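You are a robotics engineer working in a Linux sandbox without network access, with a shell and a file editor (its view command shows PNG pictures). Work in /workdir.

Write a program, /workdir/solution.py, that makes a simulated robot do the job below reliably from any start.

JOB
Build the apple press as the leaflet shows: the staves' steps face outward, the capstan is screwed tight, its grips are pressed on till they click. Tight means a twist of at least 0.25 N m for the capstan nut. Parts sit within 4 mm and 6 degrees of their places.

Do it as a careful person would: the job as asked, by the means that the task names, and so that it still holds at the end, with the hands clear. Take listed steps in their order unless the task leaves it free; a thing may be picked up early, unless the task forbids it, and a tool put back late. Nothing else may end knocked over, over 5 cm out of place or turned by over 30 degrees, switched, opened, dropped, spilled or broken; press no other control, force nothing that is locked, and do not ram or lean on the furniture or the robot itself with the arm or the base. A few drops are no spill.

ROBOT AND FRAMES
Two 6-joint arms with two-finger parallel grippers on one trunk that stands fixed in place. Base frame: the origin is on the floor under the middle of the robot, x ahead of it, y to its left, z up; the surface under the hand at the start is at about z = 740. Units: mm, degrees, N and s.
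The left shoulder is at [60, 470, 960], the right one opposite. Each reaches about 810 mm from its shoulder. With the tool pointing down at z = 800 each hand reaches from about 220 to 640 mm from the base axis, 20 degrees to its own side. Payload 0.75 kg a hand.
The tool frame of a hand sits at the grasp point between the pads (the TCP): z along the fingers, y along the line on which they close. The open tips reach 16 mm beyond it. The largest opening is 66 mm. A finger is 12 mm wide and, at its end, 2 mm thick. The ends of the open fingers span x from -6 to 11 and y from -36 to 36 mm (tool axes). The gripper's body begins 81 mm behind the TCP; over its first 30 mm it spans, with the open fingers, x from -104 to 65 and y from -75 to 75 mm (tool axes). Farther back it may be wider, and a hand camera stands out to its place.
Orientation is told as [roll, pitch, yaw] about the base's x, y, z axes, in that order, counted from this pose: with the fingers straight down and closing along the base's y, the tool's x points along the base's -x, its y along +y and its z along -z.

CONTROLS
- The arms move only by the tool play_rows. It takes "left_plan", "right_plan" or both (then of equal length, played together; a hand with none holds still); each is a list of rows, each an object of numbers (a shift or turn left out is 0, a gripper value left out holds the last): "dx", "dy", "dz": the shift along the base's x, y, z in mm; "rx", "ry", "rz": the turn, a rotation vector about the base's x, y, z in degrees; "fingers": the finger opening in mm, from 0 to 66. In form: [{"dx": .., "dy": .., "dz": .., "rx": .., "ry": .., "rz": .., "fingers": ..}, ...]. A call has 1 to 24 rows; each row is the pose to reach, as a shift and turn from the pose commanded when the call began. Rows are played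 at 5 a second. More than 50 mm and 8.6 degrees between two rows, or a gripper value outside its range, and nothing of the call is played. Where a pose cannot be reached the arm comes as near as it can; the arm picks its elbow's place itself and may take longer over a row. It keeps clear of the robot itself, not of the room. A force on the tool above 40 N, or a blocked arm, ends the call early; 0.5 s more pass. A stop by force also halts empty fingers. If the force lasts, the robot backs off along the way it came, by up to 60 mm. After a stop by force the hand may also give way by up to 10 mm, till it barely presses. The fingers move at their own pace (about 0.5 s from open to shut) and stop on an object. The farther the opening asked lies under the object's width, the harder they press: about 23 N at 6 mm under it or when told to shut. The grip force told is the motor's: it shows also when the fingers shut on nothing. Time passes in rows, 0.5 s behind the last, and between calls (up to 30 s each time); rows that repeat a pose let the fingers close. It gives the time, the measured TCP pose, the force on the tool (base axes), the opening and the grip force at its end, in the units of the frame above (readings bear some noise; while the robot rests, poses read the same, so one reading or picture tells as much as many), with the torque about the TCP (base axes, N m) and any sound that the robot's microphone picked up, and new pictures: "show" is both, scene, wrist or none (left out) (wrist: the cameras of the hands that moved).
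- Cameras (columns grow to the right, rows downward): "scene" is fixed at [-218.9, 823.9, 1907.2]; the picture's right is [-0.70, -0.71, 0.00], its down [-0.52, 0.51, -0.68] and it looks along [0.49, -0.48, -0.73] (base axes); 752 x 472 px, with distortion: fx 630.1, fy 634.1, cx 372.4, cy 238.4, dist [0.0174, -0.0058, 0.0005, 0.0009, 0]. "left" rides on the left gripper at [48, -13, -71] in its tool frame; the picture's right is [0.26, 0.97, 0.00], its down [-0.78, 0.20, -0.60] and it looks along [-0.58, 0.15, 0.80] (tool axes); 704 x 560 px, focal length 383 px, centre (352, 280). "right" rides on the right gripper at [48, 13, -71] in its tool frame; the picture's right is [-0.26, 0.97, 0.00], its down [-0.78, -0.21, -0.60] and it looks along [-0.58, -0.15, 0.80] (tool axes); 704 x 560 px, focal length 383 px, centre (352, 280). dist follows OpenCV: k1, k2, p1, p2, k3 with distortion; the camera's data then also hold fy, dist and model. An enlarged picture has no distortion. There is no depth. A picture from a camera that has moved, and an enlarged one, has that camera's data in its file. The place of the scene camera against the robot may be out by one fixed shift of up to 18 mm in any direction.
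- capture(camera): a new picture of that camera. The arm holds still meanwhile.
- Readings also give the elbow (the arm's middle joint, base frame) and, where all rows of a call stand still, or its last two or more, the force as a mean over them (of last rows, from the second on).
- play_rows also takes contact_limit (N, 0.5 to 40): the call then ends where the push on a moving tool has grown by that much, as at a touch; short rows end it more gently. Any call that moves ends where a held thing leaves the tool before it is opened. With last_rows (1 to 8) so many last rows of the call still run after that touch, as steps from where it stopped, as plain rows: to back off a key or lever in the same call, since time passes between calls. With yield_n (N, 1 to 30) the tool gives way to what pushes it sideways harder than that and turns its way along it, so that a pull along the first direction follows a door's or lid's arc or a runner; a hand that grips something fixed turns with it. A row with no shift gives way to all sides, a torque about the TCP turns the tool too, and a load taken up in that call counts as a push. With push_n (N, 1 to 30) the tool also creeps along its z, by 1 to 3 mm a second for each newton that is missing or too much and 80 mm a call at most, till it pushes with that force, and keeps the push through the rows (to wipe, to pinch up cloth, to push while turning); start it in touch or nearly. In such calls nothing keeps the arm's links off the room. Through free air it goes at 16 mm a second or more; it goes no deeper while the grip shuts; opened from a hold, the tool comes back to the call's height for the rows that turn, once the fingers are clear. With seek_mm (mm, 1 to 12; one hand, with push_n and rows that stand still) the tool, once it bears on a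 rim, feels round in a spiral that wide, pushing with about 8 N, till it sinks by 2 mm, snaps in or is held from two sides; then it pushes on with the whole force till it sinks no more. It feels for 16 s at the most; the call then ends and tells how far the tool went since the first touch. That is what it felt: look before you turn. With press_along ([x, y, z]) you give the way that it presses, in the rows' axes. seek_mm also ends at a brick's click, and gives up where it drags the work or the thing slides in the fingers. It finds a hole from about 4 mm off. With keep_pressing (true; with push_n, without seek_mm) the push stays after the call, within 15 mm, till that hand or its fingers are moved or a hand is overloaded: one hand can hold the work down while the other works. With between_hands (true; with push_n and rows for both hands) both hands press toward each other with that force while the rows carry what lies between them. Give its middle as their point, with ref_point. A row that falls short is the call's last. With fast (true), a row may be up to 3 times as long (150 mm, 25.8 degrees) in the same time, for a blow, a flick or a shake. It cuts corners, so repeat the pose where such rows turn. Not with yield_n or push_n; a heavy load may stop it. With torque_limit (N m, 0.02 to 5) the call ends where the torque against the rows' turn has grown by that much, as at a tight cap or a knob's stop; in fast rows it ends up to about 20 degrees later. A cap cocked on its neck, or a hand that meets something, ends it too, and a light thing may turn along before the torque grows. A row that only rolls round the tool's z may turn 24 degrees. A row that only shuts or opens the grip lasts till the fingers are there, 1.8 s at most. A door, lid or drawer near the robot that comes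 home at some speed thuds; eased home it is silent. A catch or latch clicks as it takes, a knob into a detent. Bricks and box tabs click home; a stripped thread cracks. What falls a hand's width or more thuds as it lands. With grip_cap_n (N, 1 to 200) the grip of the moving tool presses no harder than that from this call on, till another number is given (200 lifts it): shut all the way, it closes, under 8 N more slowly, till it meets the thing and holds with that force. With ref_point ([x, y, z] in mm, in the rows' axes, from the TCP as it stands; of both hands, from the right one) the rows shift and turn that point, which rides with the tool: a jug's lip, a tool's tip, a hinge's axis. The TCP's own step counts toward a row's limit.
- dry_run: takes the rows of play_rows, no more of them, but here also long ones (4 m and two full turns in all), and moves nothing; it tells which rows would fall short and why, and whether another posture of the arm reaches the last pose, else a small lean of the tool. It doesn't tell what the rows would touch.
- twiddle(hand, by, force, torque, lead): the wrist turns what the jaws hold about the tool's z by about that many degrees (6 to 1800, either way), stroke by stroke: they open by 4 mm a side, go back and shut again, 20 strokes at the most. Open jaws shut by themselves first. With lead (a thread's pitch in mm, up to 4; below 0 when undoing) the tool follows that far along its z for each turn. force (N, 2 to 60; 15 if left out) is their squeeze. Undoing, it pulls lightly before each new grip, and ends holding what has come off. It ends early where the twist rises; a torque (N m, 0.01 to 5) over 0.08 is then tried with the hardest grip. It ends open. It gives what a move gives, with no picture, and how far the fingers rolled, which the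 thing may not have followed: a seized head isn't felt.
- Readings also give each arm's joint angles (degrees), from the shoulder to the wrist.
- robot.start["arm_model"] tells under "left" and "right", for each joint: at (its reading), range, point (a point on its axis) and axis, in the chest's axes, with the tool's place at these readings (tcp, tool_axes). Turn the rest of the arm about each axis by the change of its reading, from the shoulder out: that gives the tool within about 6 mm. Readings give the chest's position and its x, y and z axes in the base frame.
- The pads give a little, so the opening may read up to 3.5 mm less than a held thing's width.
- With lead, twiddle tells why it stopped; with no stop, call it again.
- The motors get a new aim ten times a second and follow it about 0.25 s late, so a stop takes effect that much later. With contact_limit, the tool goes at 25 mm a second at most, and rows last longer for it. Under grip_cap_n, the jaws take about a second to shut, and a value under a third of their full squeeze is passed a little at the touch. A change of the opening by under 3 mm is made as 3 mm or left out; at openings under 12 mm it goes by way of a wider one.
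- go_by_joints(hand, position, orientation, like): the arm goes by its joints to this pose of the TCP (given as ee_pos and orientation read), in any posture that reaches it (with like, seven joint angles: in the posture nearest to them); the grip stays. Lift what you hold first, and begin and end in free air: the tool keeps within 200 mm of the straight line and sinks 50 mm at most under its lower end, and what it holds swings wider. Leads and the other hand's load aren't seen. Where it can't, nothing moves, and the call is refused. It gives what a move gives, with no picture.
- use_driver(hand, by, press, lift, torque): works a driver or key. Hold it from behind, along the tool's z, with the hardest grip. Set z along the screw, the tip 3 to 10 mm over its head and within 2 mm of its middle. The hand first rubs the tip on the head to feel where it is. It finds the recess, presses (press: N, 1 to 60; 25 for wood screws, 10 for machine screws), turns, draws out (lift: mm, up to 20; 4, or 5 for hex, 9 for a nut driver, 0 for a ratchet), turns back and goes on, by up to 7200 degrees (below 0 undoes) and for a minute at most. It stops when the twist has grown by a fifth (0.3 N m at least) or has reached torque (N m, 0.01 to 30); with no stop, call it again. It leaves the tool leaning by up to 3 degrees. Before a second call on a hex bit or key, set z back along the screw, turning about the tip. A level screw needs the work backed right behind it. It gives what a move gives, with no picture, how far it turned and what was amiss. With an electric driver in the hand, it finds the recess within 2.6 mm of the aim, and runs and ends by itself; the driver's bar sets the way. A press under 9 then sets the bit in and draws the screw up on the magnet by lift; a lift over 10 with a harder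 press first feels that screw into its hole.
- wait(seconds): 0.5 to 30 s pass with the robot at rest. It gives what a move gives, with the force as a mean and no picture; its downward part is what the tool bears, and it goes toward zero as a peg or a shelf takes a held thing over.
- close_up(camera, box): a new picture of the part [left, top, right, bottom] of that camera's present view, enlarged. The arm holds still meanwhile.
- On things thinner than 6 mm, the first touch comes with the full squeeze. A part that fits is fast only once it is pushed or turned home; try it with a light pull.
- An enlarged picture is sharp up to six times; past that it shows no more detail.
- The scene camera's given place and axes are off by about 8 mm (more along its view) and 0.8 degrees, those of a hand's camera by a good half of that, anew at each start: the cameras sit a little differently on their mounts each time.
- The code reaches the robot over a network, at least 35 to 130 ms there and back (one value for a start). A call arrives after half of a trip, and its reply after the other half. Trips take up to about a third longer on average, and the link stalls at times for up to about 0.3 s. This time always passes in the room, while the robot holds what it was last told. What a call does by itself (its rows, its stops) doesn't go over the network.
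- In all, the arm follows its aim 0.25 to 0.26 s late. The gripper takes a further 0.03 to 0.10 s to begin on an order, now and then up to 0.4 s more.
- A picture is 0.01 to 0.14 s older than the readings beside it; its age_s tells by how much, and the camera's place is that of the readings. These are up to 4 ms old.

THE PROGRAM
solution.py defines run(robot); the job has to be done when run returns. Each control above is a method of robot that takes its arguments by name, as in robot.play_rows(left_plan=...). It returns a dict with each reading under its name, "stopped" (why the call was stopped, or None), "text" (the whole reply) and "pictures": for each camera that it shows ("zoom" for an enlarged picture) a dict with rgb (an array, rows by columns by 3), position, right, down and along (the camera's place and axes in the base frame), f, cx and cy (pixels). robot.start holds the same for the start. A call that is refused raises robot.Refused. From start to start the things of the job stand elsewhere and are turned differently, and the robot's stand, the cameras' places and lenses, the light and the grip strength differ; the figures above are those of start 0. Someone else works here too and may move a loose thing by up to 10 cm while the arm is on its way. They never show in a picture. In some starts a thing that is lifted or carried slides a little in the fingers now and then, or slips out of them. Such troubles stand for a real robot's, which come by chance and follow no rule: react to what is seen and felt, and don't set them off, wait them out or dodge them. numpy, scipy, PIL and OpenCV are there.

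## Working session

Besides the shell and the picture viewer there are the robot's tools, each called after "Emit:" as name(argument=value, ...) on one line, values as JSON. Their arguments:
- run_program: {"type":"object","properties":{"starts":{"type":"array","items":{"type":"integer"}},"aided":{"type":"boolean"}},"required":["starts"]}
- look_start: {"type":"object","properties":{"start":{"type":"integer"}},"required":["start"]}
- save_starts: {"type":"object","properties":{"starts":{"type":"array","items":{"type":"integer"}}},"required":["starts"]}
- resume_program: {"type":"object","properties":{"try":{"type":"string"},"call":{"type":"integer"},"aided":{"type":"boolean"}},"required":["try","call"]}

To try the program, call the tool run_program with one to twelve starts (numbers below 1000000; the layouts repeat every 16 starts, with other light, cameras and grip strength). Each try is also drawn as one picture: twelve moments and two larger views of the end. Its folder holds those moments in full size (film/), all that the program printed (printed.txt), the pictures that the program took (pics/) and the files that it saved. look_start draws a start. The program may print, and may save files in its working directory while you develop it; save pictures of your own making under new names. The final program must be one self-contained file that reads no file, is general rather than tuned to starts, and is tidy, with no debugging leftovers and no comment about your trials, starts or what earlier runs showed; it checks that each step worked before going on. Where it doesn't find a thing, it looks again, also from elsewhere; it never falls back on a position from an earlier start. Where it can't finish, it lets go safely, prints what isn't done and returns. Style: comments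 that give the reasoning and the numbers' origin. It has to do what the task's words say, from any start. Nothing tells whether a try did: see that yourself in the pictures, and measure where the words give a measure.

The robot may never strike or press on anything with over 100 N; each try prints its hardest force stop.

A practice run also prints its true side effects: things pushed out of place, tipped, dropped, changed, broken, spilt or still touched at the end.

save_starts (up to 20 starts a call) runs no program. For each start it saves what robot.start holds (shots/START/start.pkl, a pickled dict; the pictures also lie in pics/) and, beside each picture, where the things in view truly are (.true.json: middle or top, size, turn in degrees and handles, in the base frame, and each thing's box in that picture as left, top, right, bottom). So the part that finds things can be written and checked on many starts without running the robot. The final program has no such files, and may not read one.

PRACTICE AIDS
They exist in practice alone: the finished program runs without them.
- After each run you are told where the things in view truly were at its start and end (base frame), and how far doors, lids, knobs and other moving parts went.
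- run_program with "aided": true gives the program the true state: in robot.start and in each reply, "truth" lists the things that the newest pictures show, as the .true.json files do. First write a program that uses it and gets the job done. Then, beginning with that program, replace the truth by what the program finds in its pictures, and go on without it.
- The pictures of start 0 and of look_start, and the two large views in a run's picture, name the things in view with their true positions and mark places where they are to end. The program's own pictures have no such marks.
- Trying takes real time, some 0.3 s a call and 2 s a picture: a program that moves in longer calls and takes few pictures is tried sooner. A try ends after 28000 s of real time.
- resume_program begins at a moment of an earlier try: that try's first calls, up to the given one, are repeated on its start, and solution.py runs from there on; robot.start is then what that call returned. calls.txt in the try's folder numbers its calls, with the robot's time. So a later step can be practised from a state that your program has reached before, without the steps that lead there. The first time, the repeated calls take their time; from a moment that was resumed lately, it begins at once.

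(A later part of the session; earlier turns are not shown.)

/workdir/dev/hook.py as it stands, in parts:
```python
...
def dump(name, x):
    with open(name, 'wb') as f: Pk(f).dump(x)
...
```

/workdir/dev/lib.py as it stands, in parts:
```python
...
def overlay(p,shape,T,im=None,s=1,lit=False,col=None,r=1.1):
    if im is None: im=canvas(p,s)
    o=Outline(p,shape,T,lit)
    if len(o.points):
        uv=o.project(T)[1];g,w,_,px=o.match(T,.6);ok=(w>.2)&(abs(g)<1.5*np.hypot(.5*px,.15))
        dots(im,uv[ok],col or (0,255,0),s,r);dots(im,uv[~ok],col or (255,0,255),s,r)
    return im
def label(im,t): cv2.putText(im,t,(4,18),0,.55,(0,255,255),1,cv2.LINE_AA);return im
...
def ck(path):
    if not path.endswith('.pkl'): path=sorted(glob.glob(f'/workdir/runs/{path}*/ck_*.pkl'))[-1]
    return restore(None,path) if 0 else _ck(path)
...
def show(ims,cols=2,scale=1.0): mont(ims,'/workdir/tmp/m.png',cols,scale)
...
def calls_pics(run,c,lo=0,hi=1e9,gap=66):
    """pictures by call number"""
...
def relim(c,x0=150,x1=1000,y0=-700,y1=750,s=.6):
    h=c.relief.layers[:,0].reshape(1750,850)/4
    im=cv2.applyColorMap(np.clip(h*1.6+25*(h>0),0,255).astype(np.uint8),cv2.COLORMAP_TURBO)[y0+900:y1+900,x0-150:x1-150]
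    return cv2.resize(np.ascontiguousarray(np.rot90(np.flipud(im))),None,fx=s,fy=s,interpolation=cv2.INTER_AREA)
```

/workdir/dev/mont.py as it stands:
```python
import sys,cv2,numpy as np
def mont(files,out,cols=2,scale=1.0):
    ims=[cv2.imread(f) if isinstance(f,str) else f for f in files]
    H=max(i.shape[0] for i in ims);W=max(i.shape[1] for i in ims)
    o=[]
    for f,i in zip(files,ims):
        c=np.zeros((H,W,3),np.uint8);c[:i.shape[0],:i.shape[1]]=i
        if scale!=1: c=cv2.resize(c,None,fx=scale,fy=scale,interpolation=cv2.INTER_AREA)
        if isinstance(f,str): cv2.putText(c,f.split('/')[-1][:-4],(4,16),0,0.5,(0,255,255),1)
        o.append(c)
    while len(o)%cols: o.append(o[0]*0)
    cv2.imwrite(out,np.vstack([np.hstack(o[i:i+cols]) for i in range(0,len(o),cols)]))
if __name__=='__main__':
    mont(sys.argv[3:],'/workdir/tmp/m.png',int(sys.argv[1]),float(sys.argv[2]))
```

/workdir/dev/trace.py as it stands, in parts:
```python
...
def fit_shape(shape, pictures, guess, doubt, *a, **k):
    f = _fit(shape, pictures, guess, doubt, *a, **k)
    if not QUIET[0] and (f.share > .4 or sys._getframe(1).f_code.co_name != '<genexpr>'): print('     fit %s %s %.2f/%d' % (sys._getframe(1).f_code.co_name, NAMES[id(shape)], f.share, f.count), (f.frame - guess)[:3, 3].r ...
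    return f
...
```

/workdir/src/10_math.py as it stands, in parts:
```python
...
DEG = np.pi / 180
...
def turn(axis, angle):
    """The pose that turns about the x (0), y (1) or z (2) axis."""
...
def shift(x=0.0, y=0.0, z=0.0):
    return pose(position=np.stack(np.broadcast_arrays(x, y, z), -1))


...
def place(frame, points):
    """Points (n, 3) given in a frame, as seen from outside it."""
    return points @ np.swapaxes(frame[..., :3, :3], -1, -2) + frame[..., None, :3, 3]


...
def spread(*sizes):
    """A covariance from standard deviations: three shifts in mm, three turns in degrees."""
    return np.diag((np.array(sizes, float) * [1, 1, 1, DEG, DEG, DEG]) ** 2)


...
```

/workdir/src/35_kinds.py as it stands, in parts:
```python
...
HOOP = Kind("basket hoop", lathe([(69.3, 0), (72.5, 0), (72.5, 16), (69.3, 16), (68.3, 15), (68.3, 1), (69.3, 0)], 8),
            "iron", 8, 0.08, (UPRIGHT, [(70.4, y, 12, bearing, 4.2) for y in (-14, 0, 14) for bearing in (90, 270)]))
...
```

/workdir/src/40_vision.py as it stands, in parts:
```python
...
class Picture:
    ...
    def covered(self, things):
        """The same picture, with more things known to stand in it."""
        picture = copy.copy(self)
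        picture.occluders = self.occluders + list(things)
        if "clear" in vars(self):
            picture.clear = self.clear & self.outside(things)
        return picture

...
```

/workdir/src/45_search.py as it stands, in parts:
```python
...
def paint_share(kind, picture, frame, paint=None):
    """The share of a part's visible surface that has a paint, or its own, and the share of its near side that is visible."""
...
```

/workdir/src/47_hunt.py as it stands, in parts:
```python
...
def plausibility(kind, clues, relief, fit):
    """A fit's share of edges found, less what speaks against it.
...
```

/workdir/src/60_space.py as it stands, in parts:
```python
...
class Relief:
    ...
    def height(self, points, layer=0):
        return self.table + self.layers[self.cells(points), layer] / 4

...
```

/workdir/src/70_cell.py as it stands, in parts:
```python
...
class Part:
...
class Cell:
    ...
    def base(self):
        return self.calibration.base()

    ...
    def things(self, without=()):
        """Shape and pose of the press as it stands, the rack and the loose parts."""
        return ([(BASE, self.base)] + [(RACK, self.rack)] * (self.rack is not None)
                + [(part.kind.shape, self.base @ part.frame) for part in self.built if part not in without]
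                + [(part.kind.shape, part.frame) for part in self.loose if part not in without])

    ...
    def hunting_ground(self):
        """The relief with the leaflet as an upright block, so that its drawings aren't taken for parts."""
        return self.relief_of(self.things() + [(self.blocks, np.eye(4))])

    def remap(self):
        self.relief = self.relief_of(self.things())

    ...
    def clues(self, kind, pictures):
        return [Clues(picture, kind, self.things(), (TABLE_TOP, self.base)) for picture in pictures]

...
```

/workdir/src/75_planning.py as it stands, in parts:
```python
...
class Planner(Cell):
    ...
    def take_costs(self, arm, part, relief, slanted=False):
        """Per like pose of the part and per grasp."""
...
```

Emit:
run_program(starts=[85,86,88,89,90,91,93,95])

```text
start 85: the program ran to its end; ended at 1775 s after 713 calls; force stops 0; side effects: none; picture: runs/045_start85/film.png
truly, at the start (base frame, mm): strainer plate middle [387.0, -92.0, 747.0], turned -38.0 degrees; pressing board middle [433.0, -498.0, 754.0], turned 104.0 degrees; spacer block middle [606.0, -115.0, 753.0], turned -42.0 degrees; spacer block middle [359.0, -337.0, 753.0], turned -129.0 degrees; thrust collar middle [569.0, -497.0, 744.0], turned -15.0 degrees; stave middle [346.0, 290.0, 798.0], turned -90.0 degrees; stave middle [346.0, 210.0, 798.0], turned -90.0 degrees; stave middle [392.0, 290.0, 798.0], turned -90.0 degrees; stave middle [392.0, 210.0, 798.0], turned -90.0 degrees; stave middle [438.0, 290.0, 798.0], turned -90.0 degrees; stave middle [438.0, 210.0, 798.0], turned -90.0 degrees; stave middle [484.0, 290.0, 798.0], turned -90.0 degrees; stave middle [484.0, 210.0, 798.0], turned -90.0 degrees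; basket hoop middle [682.0, 227.0, 748.0], turned -17.0 degrees; capstan nut middle [559.0, -270.0, 757.0], turned 18.0 degrees; capstan grip middle [355.0, -218.0, 753.0], turned 46.0 degrees
truly, at the end (base frame, mm): strainer plate middle [535.0, -1.0, 799.0], turned -129.0 degrees; pressing board middle [534.0, -1.0, 820.0], turned -131.0 degrees; spacer block middle [535.0, 1.0, 873.0], turned -96.0 degrees; spacer block middle [536.0, 0.0, 847.0], turned 141.0 degrees; thrust collar middle [534.0, 0.0, 890.0], turned -28.0 degrees; stave middle [469.0, 0.0, 845.0], turned -90.0 degrees; stave middle [489.0, -47.0, 844.0], turned -45.0 degrees; stave middle [535.0, 65.0, 845.0], turned 180.0 degrees; stave middle [534.0, -66.0, 844.0], turned 0.0 degrees; stave middle [582.0, 47.0, 845.0], turned 135.0 degrees; stave middle [581.0, -47.0, 845.0], turned 44.0 degrees; stave middle [601.0, 0.0, 845.0], turned 90.0 degrees; stave middle [488.0, 46.0, 845.0], turned -135.0 degrees; basket hoop middle [534.0, 0.0, 889.0], turned -45.0 degrees; capstan nut middle [535.0, 0.0, 912.0], turned 49.0 degrees; capstan grip middle [575.0, 45.0, 934.0], turned 71.0 degrees
sh [0. 0. 0.] [7.6, -5.4, 1.9] [566.3  60.8 924.6] {'snap'}
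    #707 wind True
checkpoint 709 
== #709 t=1762 cpu=97 centre the basket (1)
     fit sight_base base 0.66/104 [-0.1  0.1 -0.2] [-0. -0. -0.]
     fit refit basket hoop 0.68/389 [-0.8  0.1 -0.5] [ 0.  -0.1 -0.1]
     refit True [-0.8  0.1 88.5] yaw -0.1 [-0.1 -0. ]
checkpoint 711 
The press is built.
                                                                                                                                                                                                                                                                                                                                                                                                                                                                                                                                                                                                                                                                                                                                                                                                                                                                                                                                                                                                                                                                                                                                                                                                                                                                                                                                                                                                                                                                                                                                                                                                                                                                                                                                                                                                                                                                                                                                                                                                                                                                                                                                                                                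    
END left 0 calls 713 cpu 98 MB 428

start 86: the program ran to its end; ended at 1976 s after 806 calls; force stops 0; side effects: none; picture: runs/045_start86/film.png
truly, at the start (base frame, mm): strainer plate middle [341.0, -224.0, 747.0], turned 20.0 degrees; pressing board middle [488.0, -385.0, 754.0], turned 179.0 degrees; spacer block middle [494.0, -255.0, 753.0], turned -107.0 degrees; spacer block middle [356.0, -1.0, 753.0], turned -84.0 degrees; thrust collar middle [645.0, -301.0, 744.0], turned 62.0 degrees; stave middle [296.0, 240.0, 798.0], turned -90.0 degrees; stave middle [296.0, 160.0, 798.0], turned -90.0 degrees; stave middle [342.0, 240.0, 798.0], turned -90.0 degrees; stave middle [342.0, 160.0, 798.0], turned -90.0 degrees; stave middle [388.0, 240.0, 798.0], turned -90.0 degrees; stave middle [388.0, 160.0, 798.0], turned -90.0 degrees; stave middle [434.0, 240.0, 798.0], turned -90.0 degrees; stave middle [434.0, 160.0, 798.0], turned -90.0 degrees; basket hoop middle [542.0, 311.0, 748.0], turned 176.0 degrees; capstan nut middle [601.0, -168.0, 757.0], turned 62.0 degrees; capstan grip middle [722.0, -253.0, 753.0], turned 148.0 degrees
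truly, at the end (base frame, mm): pressing board middle [484.0, -50.0, 820.0], turned -77.0 degrees; spacer block middle [486.0, -50.0, 847.0], turned 159.0 degrees; spacer block middle [486.0, -51.0, 873.0], turned 5.0 degrees; thrust collar middle [486.0, -51.0, 890.0], turned 79.0 degrees; stave middle [551.0, -50.0, 844.0], turned 90.0 degrees; stave middle [438.0, -4.0, 844.0], turned -135.0 degrees; stave middle [485.0, 16.0, 844.0], turned -180.0 degrees; stave middle [419.0, -50.0, 844.0], turned -90.0 degrees; stave middle [532.0, -97.0, 844.0], turned 45.0 degrees; stave middle [485.0, -116.0, 844.0], turned 0.0 degrees; stave middle [438.0, -96.0, 844.0], turned -45.0 degrees; basket hoop middle [485.0, -49.0, 889.0], turned 180.0 degrees; capstan nut middle [485.0, -50.0, 912.0], turned 8.0 degrees; capstan grip middle [426.0, -58.0, 934.0], turned -162.0 degrees
h [0. 0. 0.] [-4.0, -4.1, -2.5] [428.2 -76.7 926.3] {'snap'}
    #800 wind True
checkpoint 802 
== #802 t=1965 cpu=121 centre the basket (1)
     fit sight_base base 0.41/194 [-0.1  0.1 -0. ] [-0. -0.  0.]
     fit refit basket hoop 0.72/351 [ 0.1  1.  -0.7] [0.1 0.3 0. ]
     refit True [ 0.1  1.  88.3] yaw 45.0 [ 0.3 -0.1]
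checkpoint 804 
The press is built.
                                                                                                                                                                                                                                                                                                                                                                                                                                                                                                                                                                                                                                                                                                                                                                                                                                                                                                                                                                                                                                                                                                                                                                                                                                                                                                                                                                                                                                                                                                                                                                                                                                                                                                                                                                                                                                                                                                                                                                                                                                                                                                                                                                                    
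END left 0 calls 806 cpu 121 MB 580

start 88: the program ran to its end; ended at 2320 s after 941 calls; force stops 0; side effects: none; picture: runs/045_start88/film.png
truly, at the start (base frame, mm): strainer plate middle [374.0, -238.0, 747.0], turned 117.0 degrees; pressing board middle [405.0, -445.0, 754.0], turned -90.0 degrees; spacer block middle [565.0, -256.0, 753.0], turned -136.0 degrees; spacer block middle [315.0, -415.0, 753.0], turned 178.0 degrees; thrust collar middle [601.0, -467.0, 744.0], turned -158.0 degrees; stave middle [346.0, 190.0, 798.0], turned -90.0 degrees; stave middle [346.0, 110.0, 798.0], turned -90.0 degrees; stave middle [392.0, 190.0, 798.0], turned -90.0 degrees; stave middle [392.0, 110.0, 798.0], turned -90.0 degrees; stave middle [438.0, 190.0, 798.0], turned -90.0 degrees; stave middle [438.0, 110.0, 798.0], turned -90.0 degrees; stave middle [484.0, 190.0, 798.0], turned -90.0 degrees; stave middle [484.0, 110.0, 798.0], turned -90.0 degrees; basket hoop middle [606.0, 271.0, 748.0], turned 8.0 degrees; capstan nut middle [652.0, -575.0, 757.0], turned -41.0 degrees; capstan grip middle [641.0, -168.0, 753.0], turned 164.0 degrees
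truly, at the end (base frame, mm): pressing board middle [535.0, -101.0, 820.0], turned 63.0 degrees; spacer block middle [535.0, -100.0, 847.0], turned 178.0 degrees; spacer block middle [535.0, -100.0, 873.0], turned -17.0 degrees; thrust collar middle [535.0, -101.0, 890.0], turned -83.0 degrees; stave middle [489.0, -147.0, 845.0], turned -45.0 degrees; stave middle [601.0, -101.0, 845.0], turned 90.0 degrees; stave middle [581.0, -147.0, 844.0], turned 45.0 degrees; stave middle [534.0, -166.0, 845.0], turned 0.0 degrees; stave middle [582.0, -54.0, 844.0], turned 135.0 degrees; stave middle [536.0, -35.0, 844.0], turned 180.0 degrees; stave middle [470.0, -100.0, 845.0], turned -90.0 degrees; stave middle [488.0, -53.0, 845.0], turned -135.0 degrees; basket hoop middle [535.0, -100.0, 889.0], turned 0.0 degrees; capstan nut middle [535.0, -100.0, 912.0], turned -1.0 degrees; capstan grip middle [595.0, -102.0, 934.0], turned -122.0 degrees; capstan grip middle [475.0, -99.0, 934.0], turned 148.0 degrees
push [0. 0. 0.] [9.3, 7.2, 1.8] [ 487.7 -107.8  924.2] {'snap'}
    #935 wind True
checkpoint 937 
== #937 t=2309 cpu=138 centre the basket (1)
     fit sight_base base 0.42/192 [0.3 0.2 0.1] [-0.  0.  0.]
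     fit refit basket hoop 0.75/345 [ 0.8  1.1 -0.1] [-0.2  0.   0.1]
     refit True [ 0.8  1.1 88.9] yaw 0.1 [0.  0.2]
checkpoint 939 
The press is built.
                                                                                                                                                                                                                                                                                                                                                                                                                                                                                                                                                                                                                                                                                                                                                                                                                                                                                                                                                                                                                                                                                                                                                                                                                                                                                                                                                                                                                                                                                                                                                                                                                                                                                                                                                                                                                                                                                                                                                                                                                                                                                                                                                                                    
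END left 0 calls 941 cpu 138 MB 597

start 89: the program ran to its end; ended at 2362 s after 908 calls; force stops 0; side effects: none; picture: runs/045_start89/film.png
truly, at the start (base frame, mm): strainer plate middle [455.0, 15.0, 747.0], turned -7.0 degrees; pressing board middle [439.0, -134.0, 754.0], turned -88.0 degrees; spacer block middle [392.0, 141.0, 753.0], turned 124.0 degrees; spacer block middle [640.0, -328.0, 753.0], turned 13.0 degrees; thrust collar middle [334.0, -172.0, 744.0], turned 130.0 degrees; stave middle [346.0, 490.0, 798.0], turned -90.0 degrees; stave middle [346.0, 410.0, 798.0], turned -90.0 degrees; stave middle [392.0, 490.0, 798.0], turned -90.0 degrees; stave middle [392.0, 410.0, 798.0], turned -90.0 degrees; stave middle [438.0, 490.0, 798.0], turned -90.0 degrees; stave middle [438.0, 410.0, 798.0], turned -90.0 degrees; stave middle [484.0, 490.0, 798.0], turned -90.0 degrees; stave middle [484.0, 410.0, 798.0], turned -90.0 degrees; basket hoop middle [692.0, 503.0, 748.0], turned -8.0 degrees; capstan nut middle [670.0, 83.0, 757.0], turned 86.0 degrees; capstan grip middle [653.0, -215.0, 753.0], turned -35.0 degrees
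truly, at the end (base frame, mm): strainer plate middle [536.0, 200.0, 799.0], turned -96.0 degrees; pressing board middle [536.0, 200.0, 820.0], turned 19.0 degrees; spacer block middle [535.0, 200.0, 847.0], turned 48.0 degrees; spacer block middle [536.0, 200.0, 873.0], turned -1.0 degrees; thrust collar middle [536.0, 200.0, 890.0], turned 114.0 degrees; stave middle [489.0, 153.0, 844.0], turned -45.0 degrees; stave middle [469.0, 200.0, 844.0], turned -90.0 degrees; stave middle [582.0, 153.0, 844.0], turned 45.0 degrees; stave middle [535.0, 265.0, 844.0], turned -180.0 degrees; stave middle [489.0, 246.0, 845.0], turned -135.0 degrees; stave middle [582.0, 246.0, 845.0], turned 135.0 degrees; stave middle [601.0, 200.0, 844.0], turned 90.0 degrees; stave middle [535.0, 134.0, 844.0], turned 0.0 degrees; basket hoop middle [535.0, 200.0, 889.0], turned -45.0 degrees; capstan nut middle [535.0, 200.0, 912.0], turned -86.0 degrees; capstan grip middle [531.0, 260.0, 934.0], turned 118.0 degrees
h [0. 0. 0.] [2.1, -2.4, -0.1] [519.1 251.1 927. ] {'snap'}
    #902 wind True
checkpoint 904 
== #904 t=2351 cpu=145 centre the basket (1)
     fit sight_base base 0.63/121 [-0.4  0.1 -0.2] [ 0. -0. -0.]
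     fit refit basket hoop 0.76/358 [-0.5  0.6 -0.4] [-0.  -0.  -0.2]
     refit True [-0.5  0.6 88.6] yaw -0.2 [-0.  0.]
checkpoint 906 
The press is built.
                                                                                                                                                                                                                                                                                                                                                                                                                                                                                                                                                                                                                                                                                                                                                                                                                                                                                                                                                                                                                                                                                                                                                                                                                                                                                                                                                                                                                                                                                                                                                                                                                                                                                                                                                                                                                                                                                                                                                                                                                                                                                                                                                                                    
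END left 0 calls 908 cpu 146 MB 557

start 90: the program ran to its end; ended at 1813 s after 721 calls; force stops 0; side effects: none; picture: runs/045_start90/film.png
truly, at the start (base frame, mm): strainer plate middle [304.0, 30.0, 747.0], turned 115.0 degrees; pressing board middle [400.0, -333.0, 754.0], turned -174.0 degrees; spacer block middle [410.0, -122.0, 753.0], turned 16.0 degrees; spacer block middle [333.0, -218.0, 753.0], turned -103.0 degrees; thrust collar middle [576.0, 11.0, 744.0], turned -82.0 degrees; stave middle [296.0, 440.0, 798.0], turned -90.0 degrees; stave middle [296.0, 360.0, 798.0], turned -90.0 degrees; stave middle [342.0, 440.0, 798.0], turned -90.0 degrees; stave middle [342.0, 360.0, 798.0], turned -90.0 degrees; stave middle [388.0, 440.0, 798.0], turned -90.0 degrees; stave middle [388.0, 360.0, 798.0], turned -90.0 degrees; stave middle [434.0, 440.0, 798.0], turned -90.0 degrees; stave middle [434.0, 360.0, 798.0], turned -90.0 degrees; basket hoop middle [575.0, 327.0, 748.0], turned -25.0 degrees; capstan nut middle [563.0, -99.0, 757.0], turned -93.0 degrees; capstan grip middle [502.0, -370.0, 753.0], turned -140.0 degrees
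truly, at the end (base frame, mm): pressing board middle [486.0, 150.0, 820.0], turned 146.0 degrees; spacer block middle [485.0, 151.0, 847.0], turned -29.0 degrees; spacer block middle [485.0, 150.0, 873.0], turned 150.0 degrees; thrust collar middle [485.0, 149.0, 890.0], turned -140.0 degrees; stave middle [485.0, 84.0, 844.0], turned 0.0 degrees; stave middle [439.0, 103.0, 844.0], turned -45.0 degrees; stave middle [419.0, 150.0, 845.0], turned -90.0 degrees; stave middle [532.0, 104.0, 845.0], turned 45.0 degrees; stave middle [485.0, 216.0, 844.0], turned -180.0 degrees; stave middle [439.0, 197.0, 844.0], turned -135.0 degrees; stave middle [532.0, 197.0, 844.0], turned 135.0 degrees; stave middle [551.0, 151.0, 844.0], turned 90.0 degrees; basket hoop middle [484.0, 150.0, 889.0], turned -45.0 degrees; capstan nut middle [485.0, 150.0, 912.0], turned -86.0 degrees; capstan grip middle [489.0, 90.0, 934.0], turned -159.0 degrees; capstan grip middle [481.0, 210.0, 934.0], turned 55.0 degrees
 push [0. 0. 0.] [-9.2, 5.8, -3.1] [464.5 198.  929.3] {'snap'}
    #715 wind True
checkpoint 717 
== #717 t=1800 cpu=91 centre the basket (1)
     fit sight_base base 0.46/201 [-0.1  0.  -0. ] [-0. -0. -0.]
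     fit refit basket hoop 0.70/354 [-0.6 -0.1 -0.7] [0.2 0.  0.4]
     refit True [-0.6 -0.1 88.3] yaw 0.4 [ 0.  -0.2]
checkpoint 719 
The press is built.
                                                                                                                                                                                                                                                                                                                                                                                                                                                                                                                                                                                                                                                                                                                                                                                                                                                                                                                                                                                                                                                                                                                                                                                                                                                                                                                                                                                                                                                                                                                                                                                                                                                                                                                                                                                                                                                                                                                                                                                                                                                                                                                                                                                    
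END left 0 calls 721 cpu 91 MB 433

start 91: the program ran to its end; ended at 1907 s after 774 calls; force stops 2, the hardest at 40 N; side effects: none; picture: runs/045_start91/film.png
truly, at the start (base frame, mm): strainer plate middle [351.0, -260.0, 747.0], turned 155.0 degrees; pressing board middle [722.0, -356.0, 754.0], turned 15.0 degrees; spacer block middle [317.0, 140.0, 753.0], turned -127.0 degrees; spacer block middle [358.0, -8.0, 753.0], turned -91.0 degrees; thrust collar middle [638.0, 48.0, 744.0], turned -61.0 degrees; stave middle [296.0, 390.0, 798.0], turned -90.0 degrees; stave middle [296.0, 310.0, 798.0], turned -90.0 degrees; stave middle [342.0, 390.0, 798.0], turned -90.0 degrees; stave middle [342.0, 310.0, 798.0], turned -90.0 degrees; stave middle [388.0, 390.0, 798.0], turned -90.0 degrees; stave middle [388.0, 310.0, 798.0], turned -90.0 degrees; stave middle [434.0, 390.0, 798.0], turned -90.0 degrees; stave middle [434.0, 310.0, 798.0], turned -90.0 degrees; basket hoop middle [691.0, 357.0, 748.0], turned -126.0 degrees; capstan nut middle [562.0, -90.0, 757.0], turned 166.0 degrees; capstan grip middle [485.0, -346.0, 753.0], turned 137.0 degrees
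truly, at the end (base frame, mm): strainer plate middle [485.0, 99.0, 799.0], turned -86.0 degrees; pressing board middle [485.0, 100.0, 820.0], turned 43.0 degrees; spacer block middle [486.0, 100.0, 873.0], turned 171.0 degrees; spacer block middle [485.0, 100.0, 847.0], turned -122.0 degrees; thrust collar middle [486.0, 99.0, 890.0], turned -50.0 degrees; stave middle [438.0, 53.0, 844.0], turned -45.0 degrees; stave middle [419.0, 100.0, 844.0], turned -90.0 degrees; stave middle [485.0, 34.0, 844.0], turned 0.0 degrees; stave middle [531.0, 53.0, 845.0], turned 45.0 degrees; stave middle [439.0, 146.0, 845.0], turned -135.0 degrees; stave middle [551.0, 100.0, 845.0], turned 90.0 degrees; stave middle [485.0, 165.0, 845.0], turned 180.0 degrees; stave middle [531.0, 146.0, 844.0], turned 135.0 degrees; basket hoop middle [484.0, 100.0, 889.0], turned 180.0 degrees; capstan nut middle [485.0, 100.0, 912.0], turned -70.0 degrees; capstan grip middle [506.0, 43.0, 934.0], turned -172.0 degrees
 [0. 0. 0.] [-0.3, 1.2, -1.4] [443.7 141.8 926. ] {'snap'}
    #768 wind True
checkpoint 770 
== #770 t=1895 cpu=105 centre the basket (1)
     fit sight_base base 0.49/182 [0.2 0.2 0. ] [-0.   0.1  0. ]
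     fit refit basket hoop 0.75/324 [-0.6  0.7 -0.3] [-0.1  0.4  0.1]
     refit True [-0.6  0.7 88.7] yaw -44.9 [0.4 0.1]
checkpoint 772 
The press is built.
                                                                                                                                                                                                                                                                                                                                                                                                                                                                                                                                                                                                                                                                                                                                                                                                                                                                                                                                                                                                                                                                                                                                                                                                                                                                                                                                                                                                                                                                                                                                                                                                                                                                                                                                                                                                                                                                                                                                                                                                                                                                                                                                                                                    
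END left 0 calls 774 cpu 106 MB 510

start 93: the program ran to its end; ended at 2027 s after 796 calls; force stops 0; side effects: none; picture: runs/045_start93/film.png
truly, at the start (base frame, mm): strainer plate middle [452.0, -312.0, 747.0], turned -14.0 degrees; pressing board middle [505.0, -507.0, 754.0], turned 129.0 degrees; spacer block middle [361.0, -515.0, 753.0], turned 84.0 degrees; spacer block middle [319.0, 14.0, 753.0], turned -20.0 degrees; thrust collar middle [601.0, -141.0, 744.0], turned 111.0 degrees; stave middle [296.0, 240.0, 798.0], turned -90.0 degrees; stave middle [296.0, 160.0, 798.0], turned -90.0 degrees; stave middle [342.0, 240.0, 798.0], turned -90.0 degrees; stave middle [342.0, 160.0, 798.0], turned -90.0 degrees; stave middle [388.0, 240.0, 798.0], turned -90.0 degrees; stave middle [388.0, 160.0, 798.0], turned -90.0 degrees; stave middle [434.0, 240.0, 798.0], turned -90.0 degrees; stave middle [434.0, 160.0, 798.0], turned -90.0 degrees; basket hoop middle [622.0, 325.0, 748.0], turned -53.0 degrees; capstan nut middle [599.0, -312.0, 757.0], turned -122.0 degrees; capstan grip middle [734.0, -320.0, 753.0], turned 65.0 degrees
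truly, at the end (base frame, mm): pressing board middle [485.0, -50.0, 820.0], turned 53.0 degrees; spacer block middle [485.0, -50.0, 847.0], turned -5.0 degrees; spacer block middle [485.0, -51.0, 873.0], turned 11.0 degrees; thrust collar middle [484.0, -51.0, 890.0], turned 111.0 degrees; stave middle [551.0, -50.0, 845.0], turned 90.0 degrees; stave middle [439.0, -3.0, 845.0], turned -135.0 degrees; stave middle [485.0, 16.0, 844.0], turned -180.0 degrees; stave middle [419.0, -50.0, 844.0], turned -90.0 degrees; stave middle [531.0, -3.0, 844.0], turned 135.0 degrees; stave middle [531.0, -97.0, 845.0], turned 45.0 degrees; stave middle [485.0, -116.0, 844.0], turned 0.0 degrees; stave middle [438.0, -97.0, 844.0], turned -45.0 degrees; basket hoop middle [484.0, -49.0, 889.0], turned -45.0 degrees; capstan nut middle [485.0, -50.0, 912.0], turned -173.0 degrees; capstan grip middle [545.0, -43.0, 934.0], turned -179.0 degrees; capstan grip middle [425.0, -57.0, 934.0], turned -103.0 degrees
sh [0. 0. 0.] [5.7, 4.7, -0.5] [425.4 -74.6 920.2] {'snap'}
    #790 wind True
checkpoint 792 
== #792 t=2016 cpu=123 centre the basket (1)
     fit sight_base base 0.36/181 [-0.1 -0.1 -0. ] [-0.  0.  0.]
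     fit refit basket hoop 0.73/324 [-0.8  0.9 -0.5] [-0.1  0.1 -0.4]
     refit True [-0.8  0.9 88.5] yaw 44.6 [0.1 0.1]
checkpoint 794 
The press is built.
                                                                                                                                                                                                                                                                                                                                                                                                                                                                                                                                                                                                                                                                                                                                                                                                                                                                                                                                                                                                                                                                                                                                                                                                                                                                                                                                                                                                                                                                                                                                                                                                                                                                                                                                                                                                                                                                                                                                                                                                                                                                                                                                                                                    
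END left 0 calls 796 cpu 123 MB 541

start 95: the program ran to its end; ended at 3934 s after 1266 calls; force stops 0; side effects: none; picture: runs/045_start95/film.png
truly, at the start (base frame, mm): strainer plate middle [387.0, 144.0, 747.0], turned -79.0 degrees; pressing board middle [396.0, -118.0, 754.0], turned -69.0 degrees; spacer block middle [543.0, -65.0, 753.0], turned -133.0 degrees; spacer block middle [434.0, -360.0, 753.0], turned -155.0 degrees; thrust collar middle [644.0, -51.0, 744.0], turned 81.0 degrees; stave middle [346.0, 390.0, 798.0], turned -90.0 degrees; stave middle [346.0, 310.0, 798.0], turned -90.0 degrees; stave middle [392.0, 390.0, 798.0], turned -90.0 degrees; stave middle [392.0, 310.0, 798.0], turned -90.0 degrees; stave middle [438.0, 390.0, 798.0], turned -90.0 degrees; stave middle [438.0, 310.0, 798.0], turned -90.0 degrees; stave middle [484.0, 390.0, 798.0], turned -90.0 degrees; stave middle [484.0, 310.0, 798.0], turned -90.0 degrees; basket hoop middle [660.0, 455.0, 748.0], turned 94.0 degrees; capstan nut middle [584.0, -325.0, 757.0], turned 117.0 degrees; capstan grip middle [441.0, -236.0, 753.0], turned 122.0 degrees
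truly, at the end (base frame, mm): pressing board middle [535.0, 100.0, 820.0], turned 22.0 degrees; spacer block middle [535.0, 99.0, 873.0], turned -172.0 degrees; stave middle [581.0, 53.0, 844.0], turned 45.0 degrees; stave middle [601.0, 100.0, 844.0], turned 90.0 degrees; stave middle [469.0, 100.0, 844.0], turned -90.0 degrees; stave middle [535.0, 166.0, 844.0], turned 180.0 degrees; stave middle [488.0, 146.0, 844.0], turned -135.0 degrees; basket hoop middle [712.0, 165.0, 751.0], turned 154.0 degrees; capstan nut middle [584.0, -325.0, 757.0], turned 117.0 degrees; capstan grip middle [441.0, -236.0, 753.0], turned 122.0 degrees; capstan grip middle [587.0, -209.0, 753.0], turned 77.0 degrees
00) [0. 0. 0.]
  #1264 SEARCHED False False False cpu 477
Trying to put the hoop on the staves: the basket hoop isn't to be found.
checkpoint 1264 trouble
Not done: put the hoop on the staves; put the capstan nut on the spindle; screw the capstan nut tight; put a grip on the capstan; put a grip on the capstan; try the nut with the grips on; centre the basket.
                                                                                                                                                                                                                                                                                                                                                                                                                                                                                                                                                                                                                                                                                                                                                                                                                                                                                                                                                                                                                                                                                                                                                                                                                                                                                                                                                                            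                                                                                                                                                                                                                                                                                                                                                                                                                                                                                                                                                                                                                                                                                                                                                                                                        
END left 7 calls 1266 cpu 477 MB 716
```

```bash
cd /workdir; for r in 85 86 88 89 90 91 93; do echo "-- $r"; grep "Trying\|stopped" runs/045_start$r/printed.txt | cut -c1-170; done; echo; awk '/put the hoop/{p=1} p' runs/045_start95/printed.txt | cut -c1-200 | head -90
```

```text
-- 85
-- 86
Trying to put the strainer plate on the spindle: things round the strainer plate aren't where they were.
Trying to stand a stave in a slot: the stave doesn't sit in its place.
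Trying to put a grip on the capstan: the capstan grip doesn't go in.
-- 88
Trying to stand a stave in a slot: the stave doesn't sit in its place.
Trying to try the nut with the grips on: the capstan nut doesn't get tight.
-- 89
-- 90
-- 91
  #469 play_rows stopped in row 8 (right hand): the force on the tool passed its limit at 40 N (the readings are from after the stop); the commanded pose is now the measu
Trying to put the capstan nut on the spindle: the right arm was stopped: stopped in row 8 (right hand): the force on the tool passed its limit at 40 N (the readings are f
Trying to put the capstan nut on the spindle: things round the capstan nut aren't where they were.
  #686 play_rows stopped in row 3 (left hand): the force on the tool passed its limit at 40 N (the readings are from after the stop); the commanded pose is now the measur
Trying to press the grip on till it clicks: the grip doesn't click.
-- 93
Trying to stand a stave in a slot: the left arm finds no free way.
Trying to put a grip on the capstan: things round the capstan grip aren't where they were.

== #421 t=1060 cpu=81 put the hoop on the staves (7)
  #421 plan basket hoop left final 2.0 w 4 at [649. 462. 737.] lean 0/0
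     fit measure basket hoop 0.75/390 [ 1.2 -0.5 -1.3] [-0.6  0.3 -0.1]
     fit approach basket hoop 0.71/214 [-0.   0.6  0.1] [-0.2 -0.  -0.1]
     fit check_hold basket hoop 0.78/78 [-0.1  1.4 -2.8] [-0.7  1.8  0. ]
    #431 taken gap 3.4
  #432 play_rows stopped in row 23 (left hand): the held thing left the tool; the commanded pose is now the measured one []
Trying to put the hoop on the staves: the left arm was stopped: stopped in row 23 (left hand): the held thing left the tool; the commanded pose is now the measured one.
checkpoint 432 trouble
== #434 t=1090 cpu=83 put the hoop on the staves (7)
  #434 SEARCH basket hoop (110, 220) [585. 135. 961.]
  #463 SEARCHED False False False cpu 108
  #463 SEARCH basket hoop (110, 300, 1000) [585. 135. 961.]
  #514 SEARCHED False False False cpu 143
Trying to put the hoop on the staves: the basket hoop isn't to be found.
checkpoint 514 trouble
== #514 t=1374 cpu=143 put the hoop on the staves (7)
  #514 SEARCH basket hoop (110, 300, 1000) [0. 0. 0.]
     plaus 0.33  0.39/544 3 [583. 117. 958.] [ 0.23 -0.94  0.23]
     plaus 0.31  0.39/550 3 [587. 119. 956.] [ 0.21 -0.95  0.23]
     plaus 0.30  0.39/542 3 [585. 118. 957.] [ 0.28 -0.93  0.23]
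  #572 SEARCHED False False False cpu 176
Trying to put the hoop on the staves: the basket hoop isn't to be found.
checkpoint 572 trouble
== #572 t=1569 cpu=176 put the hoop on the staves (7)
  #572 SEARCH basket hoop (110, 300, 1000) [0. 0. 0.]
  #641 SEARCHED False False False cpu 201
Trying to put the hoop on the staves: the basket hoop isn't to be found.
checkpoint 641 trouble
== #641 t=1802 cpu=201 put the hoop on the staves (7)
  #641 SEARCH basket hoop (110, 300, 1000) [0. 0. 0.]
  #708 SEARCHED False False False cpu 238
Trying to put the hoop on the staves: the basket hoop isn't to be found.
checkpoint 708 trouble
== #708 t=2046 cpu=238 put the hoop on the staves (7)
  #708 SEARCH basket hoop (110, 300, 1000) [0. 0. 0.]
     plaus 0.32  0.37/473 3 [477. 155. 916.] [ 0.03 -0.69  0.72]
     plaus 0.30  0.36/487 3 [478. 149. 917.] [ 0.01 -0.69  0.72]
  #761 SEARCHED False False False cpu 265
Trying to put the hoop on the staves: the basket hoop isn't to be found.
checkpoint 761 trouble
== #761 t=2227 cpu=265 put the hoop on the staves (7)
  #761 SEARCH basket hoop (110, 300, 1000) [0. 0. 0.]
  #829 SEARCHED False False False cpu 289
Trying to put the hoop on the staves: the basket hoop isn't to be found.
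checkpoint 829 trouble
== #829 t=2463 cpu=289 put the hoop on the staves (7)
  #829 SEARCH basket hoop (110, 300, 1000) [0. 0. 0.]
     plaus 0.35  0.44/477 3 [686. 118. 857.] [-0.21 -0.7   0.68]
     plaus 0.48  0.57/421 3 [687. 112. 861.] [-0.21 -0.68  0.7 ]
     plaus 0.34  0.43/482 3 [687. 120. 856.] [-0.22 -0.72  0.66]
  #901 SEARCHED False False False cpu 316
Trying to put the hoop on the staves: the basket hoop isn't to be found.
checkpoint 901 trouble
== #901 t=2716 cpu=316 put the hoop on the staves (7)
  #901 SEARCH basket hoop (110, 300, 1000) [0. 0. 0.]
     plaus 0.26  0.28/273 3 [616.  78. 865.] [ 0.97 -0.06  0.23]
     plaus 0.26  0.28/270 3 [616.  79. 865.] [ 0.97 -0.06  0.24]
     plaus 0.53  0.67/366 3 [707. 148. 910.] [0.13 0.88 0.46]
     plaus 0.54  0.67/365 3 [706. 150. 911.] [0.15 0.87 0.46]
     plaus 0.55  0.67/364 3 [700. 145. 923.] [-0.47  0.75  0.46]
  #974 SEARCHED False False False cpu 349
Trying to put the hoop on the staves: the basket hoop isn't to be found.
checkpoint 974 trouble
== #974 t=2964 cpu=349 put the hoop on the staves (7)
  #974 SEARCH basket hoop (110, 300, 1000) [0. 0. 0.]
  #1024 SEARCHED False False False cpu 370
Trying to put the hoop on the staves: the basket hoop isn't to be found.
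checkpoint 1024 trouble
== #1024 t=3122 cpu=370 put the hoop on the staves (7)
  #1024 SEARCH basket hoop (110, 300, 1000) [0. 0. 0.]
     plaus 0.55  0.71/268 3 [705. 102. 911.] [0.87 0.12 0.48]
     plaus 0.42  0.62/311 3 [708. 114. 907.] [-0.12  0.87  0.48]
     plaus 0.30  0.48/275 3 [708.  96. 904.] [0.88 0.04 0.48]
     plaus 0.27  0.29/1041 3 [261. 452. 807.] [-0.95 -0.24  0.21]
  #1088 SEARCHED False False False cpu 403
Trying to put the hoop on the staves: the basket hoop isn't to be found.
checkpoint 1088 trouble
== #1088 t=3330 cpu=403 put the hoop on the staves (7)
  #1088 SEARCH basket hoop (110, 300, 1000) [0. 0. 0.]
     plaus 0.25  0.25/316 3 [596.  32. 956.] [ 0.12 -0.93  0.35]
  #1138 SEARCHED False False False cpu 435
Trying to put the hoop on the staves: the basket hoop isn't to be found.
checkpoint 1138 trouble
== #1138 t=3502 cpu=435 put the hoop on the staves (7)
  #1138 SEARCH basket hoop (110, 300, 1000) [0. 0. 0.]
  #1202 SEARCHED False False False cpu 458
Trying to put the hoop on the staves: the basket hoop isn't to be found.
checkpoint 1202 trouble
== #1202 t=3723 cpu=458 put the hoop on the staves (7)
```

View /workdir/runs/045_start95/film.png

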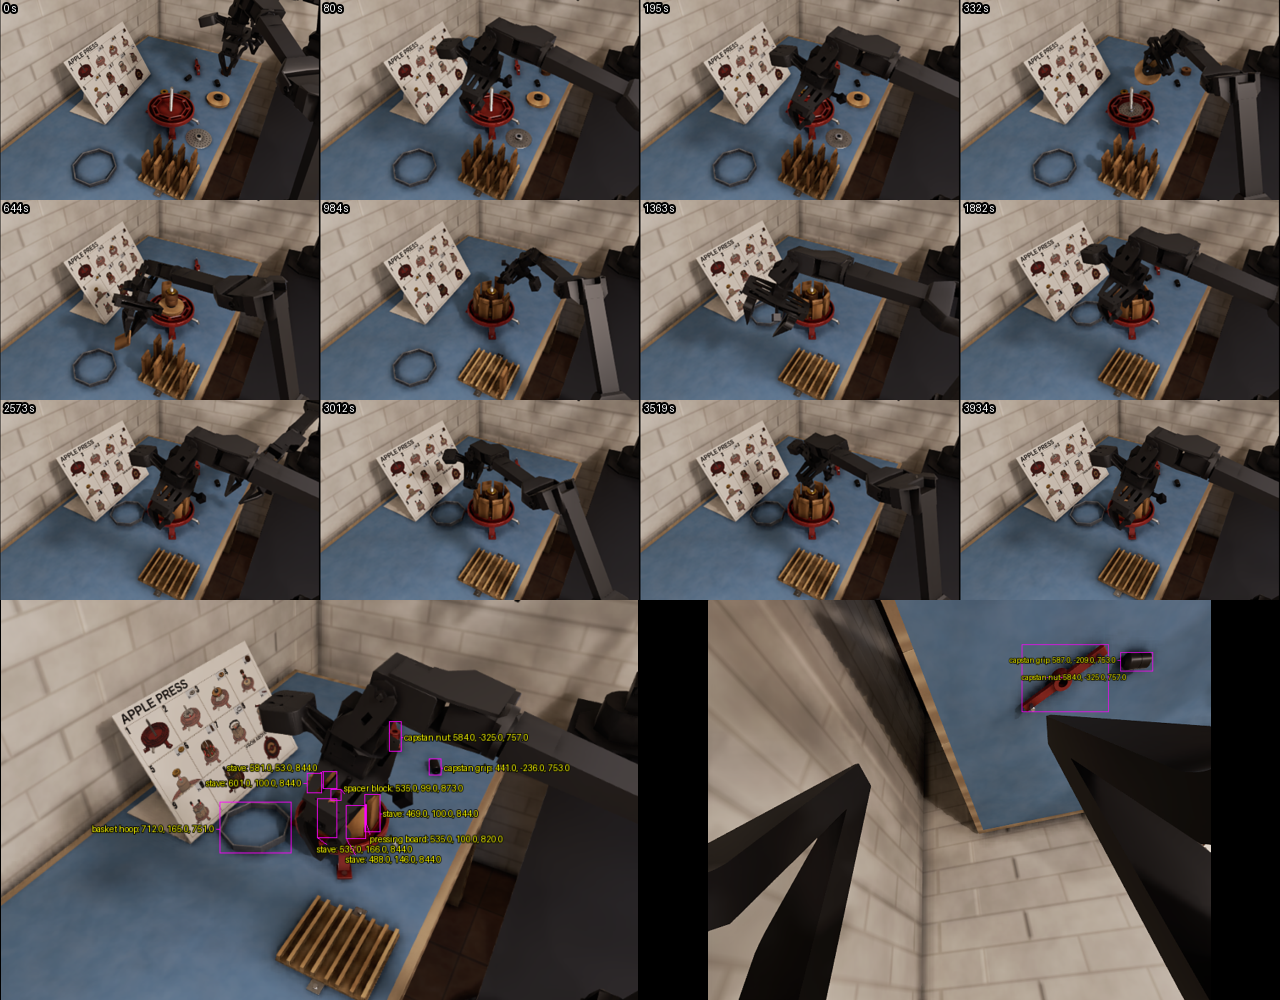

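```bash
cd /workdir; ls runs/045_start95/ | grep -v "^ck_0[0-3]" | tr '\n' ' '; cat > /tmp/e.py <<'E'
from lib import *
c=ck('/workdir/runs/045_start95/ck_0514.pkl')
ps=calls_pics('045_start95',c,435,514)
g=c.hunting_ground()
print(c.base[:3,3],c.table)
guess=shift(705,170,c.table)@turn(2,154*DEG)
best=[]
for n,p in ps:
    v=paint_share(HOOP,p.covered(c.things()),guess)
    best.append((v[1],n,p))
best.sort(key=lambda b:-b[0])
pics=[b[2].covered(c.things()) for b in best[:3]]
fit=fit_shape(HOOP.shape,pics,guess,spread(8,8,4,3,3,20),tries=4000)
print(fit.share,fit.count,fit.frame[:3,3],fit.frame[2,:3],[ (round(b[0],2),b[1]) for b in best[:8]])
pts=place(fit.frame,HOOP.points)
print('inside block',np.mean(pts[:,2]<g.height(pts)-5),'inside easel',np.mean(pts[:,2]<c.relief.height(pts)-5))
print('plaus',plausibility(HOOP,c.clues(HOOP,[b[2] for b in best[:3]]),g,fit))
ims=[label(overlay(b[2].covered(c.things()),HOOP.shape,fit.frame),str(b[1])) for b in best[:3]]
c.loose.append(Part(HOOP,fit.frame)); c.remap()
for a in c.arms.values(): print(a.hand,c.take_costs(a,c.loose[-1],c.relief).min(),c.take_costs(a,c.loose[-1],c.relief,True).min())
ims.append(cv2.resize(relim(c,400,960,-200,504,1),(704,560)))
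dump('/tmp/hoopfit.pkl',fit.frame)
show(ims,2,.9)
E
dev/x /tmp/e.py
```

```text
calls.txt case_0295_1.pkl case_0454_2.pkl case_0456_3.pkl case_0456_4.pkl case_0463_5.pkl case_0463_6.pkl case_0463_7.pkl case_0480_8.pkl case_0488_10.pkl case_0488_11.pkl case_0488_9.pkl case_0501_12.pkl case_0501_13.pkl ck_0421.pkl ck_0432.pkl ck_0514.pkl ck_0572.pkl ck_0641.pkl ck_0708.pkl ck_0761.pkl ck_0829.pkl ck_0901.pkl ck_0974.pkl ck_1024.pkl ck_1088.pkl ck_1138.pkl ck_1202.pkl ck_1264.pkl film film.png log.pkl pics printed.txt solution.py [526.78 106.4  791.7 ] 739.6960665645843
0.6001820387546704 1520 [702.41 170.73 739.86] [0.03 0.04 1.  ] [(np.float64(1.0), 454), (np.float64(1.0), 458), (np.float64(1.0), 478), (np.float64(1.0), 463), (np.float64(0.98), 488), (np.float64(0.87), 456), (np.float64(0.86), 441), (np.float64(0.83), 496)]
inside block 0.28294573643410853 inside easel 0.21608527131782945
plaus -0.05377144961742261
left 2.060152060307379 2.060152060307379
right inf inf
```

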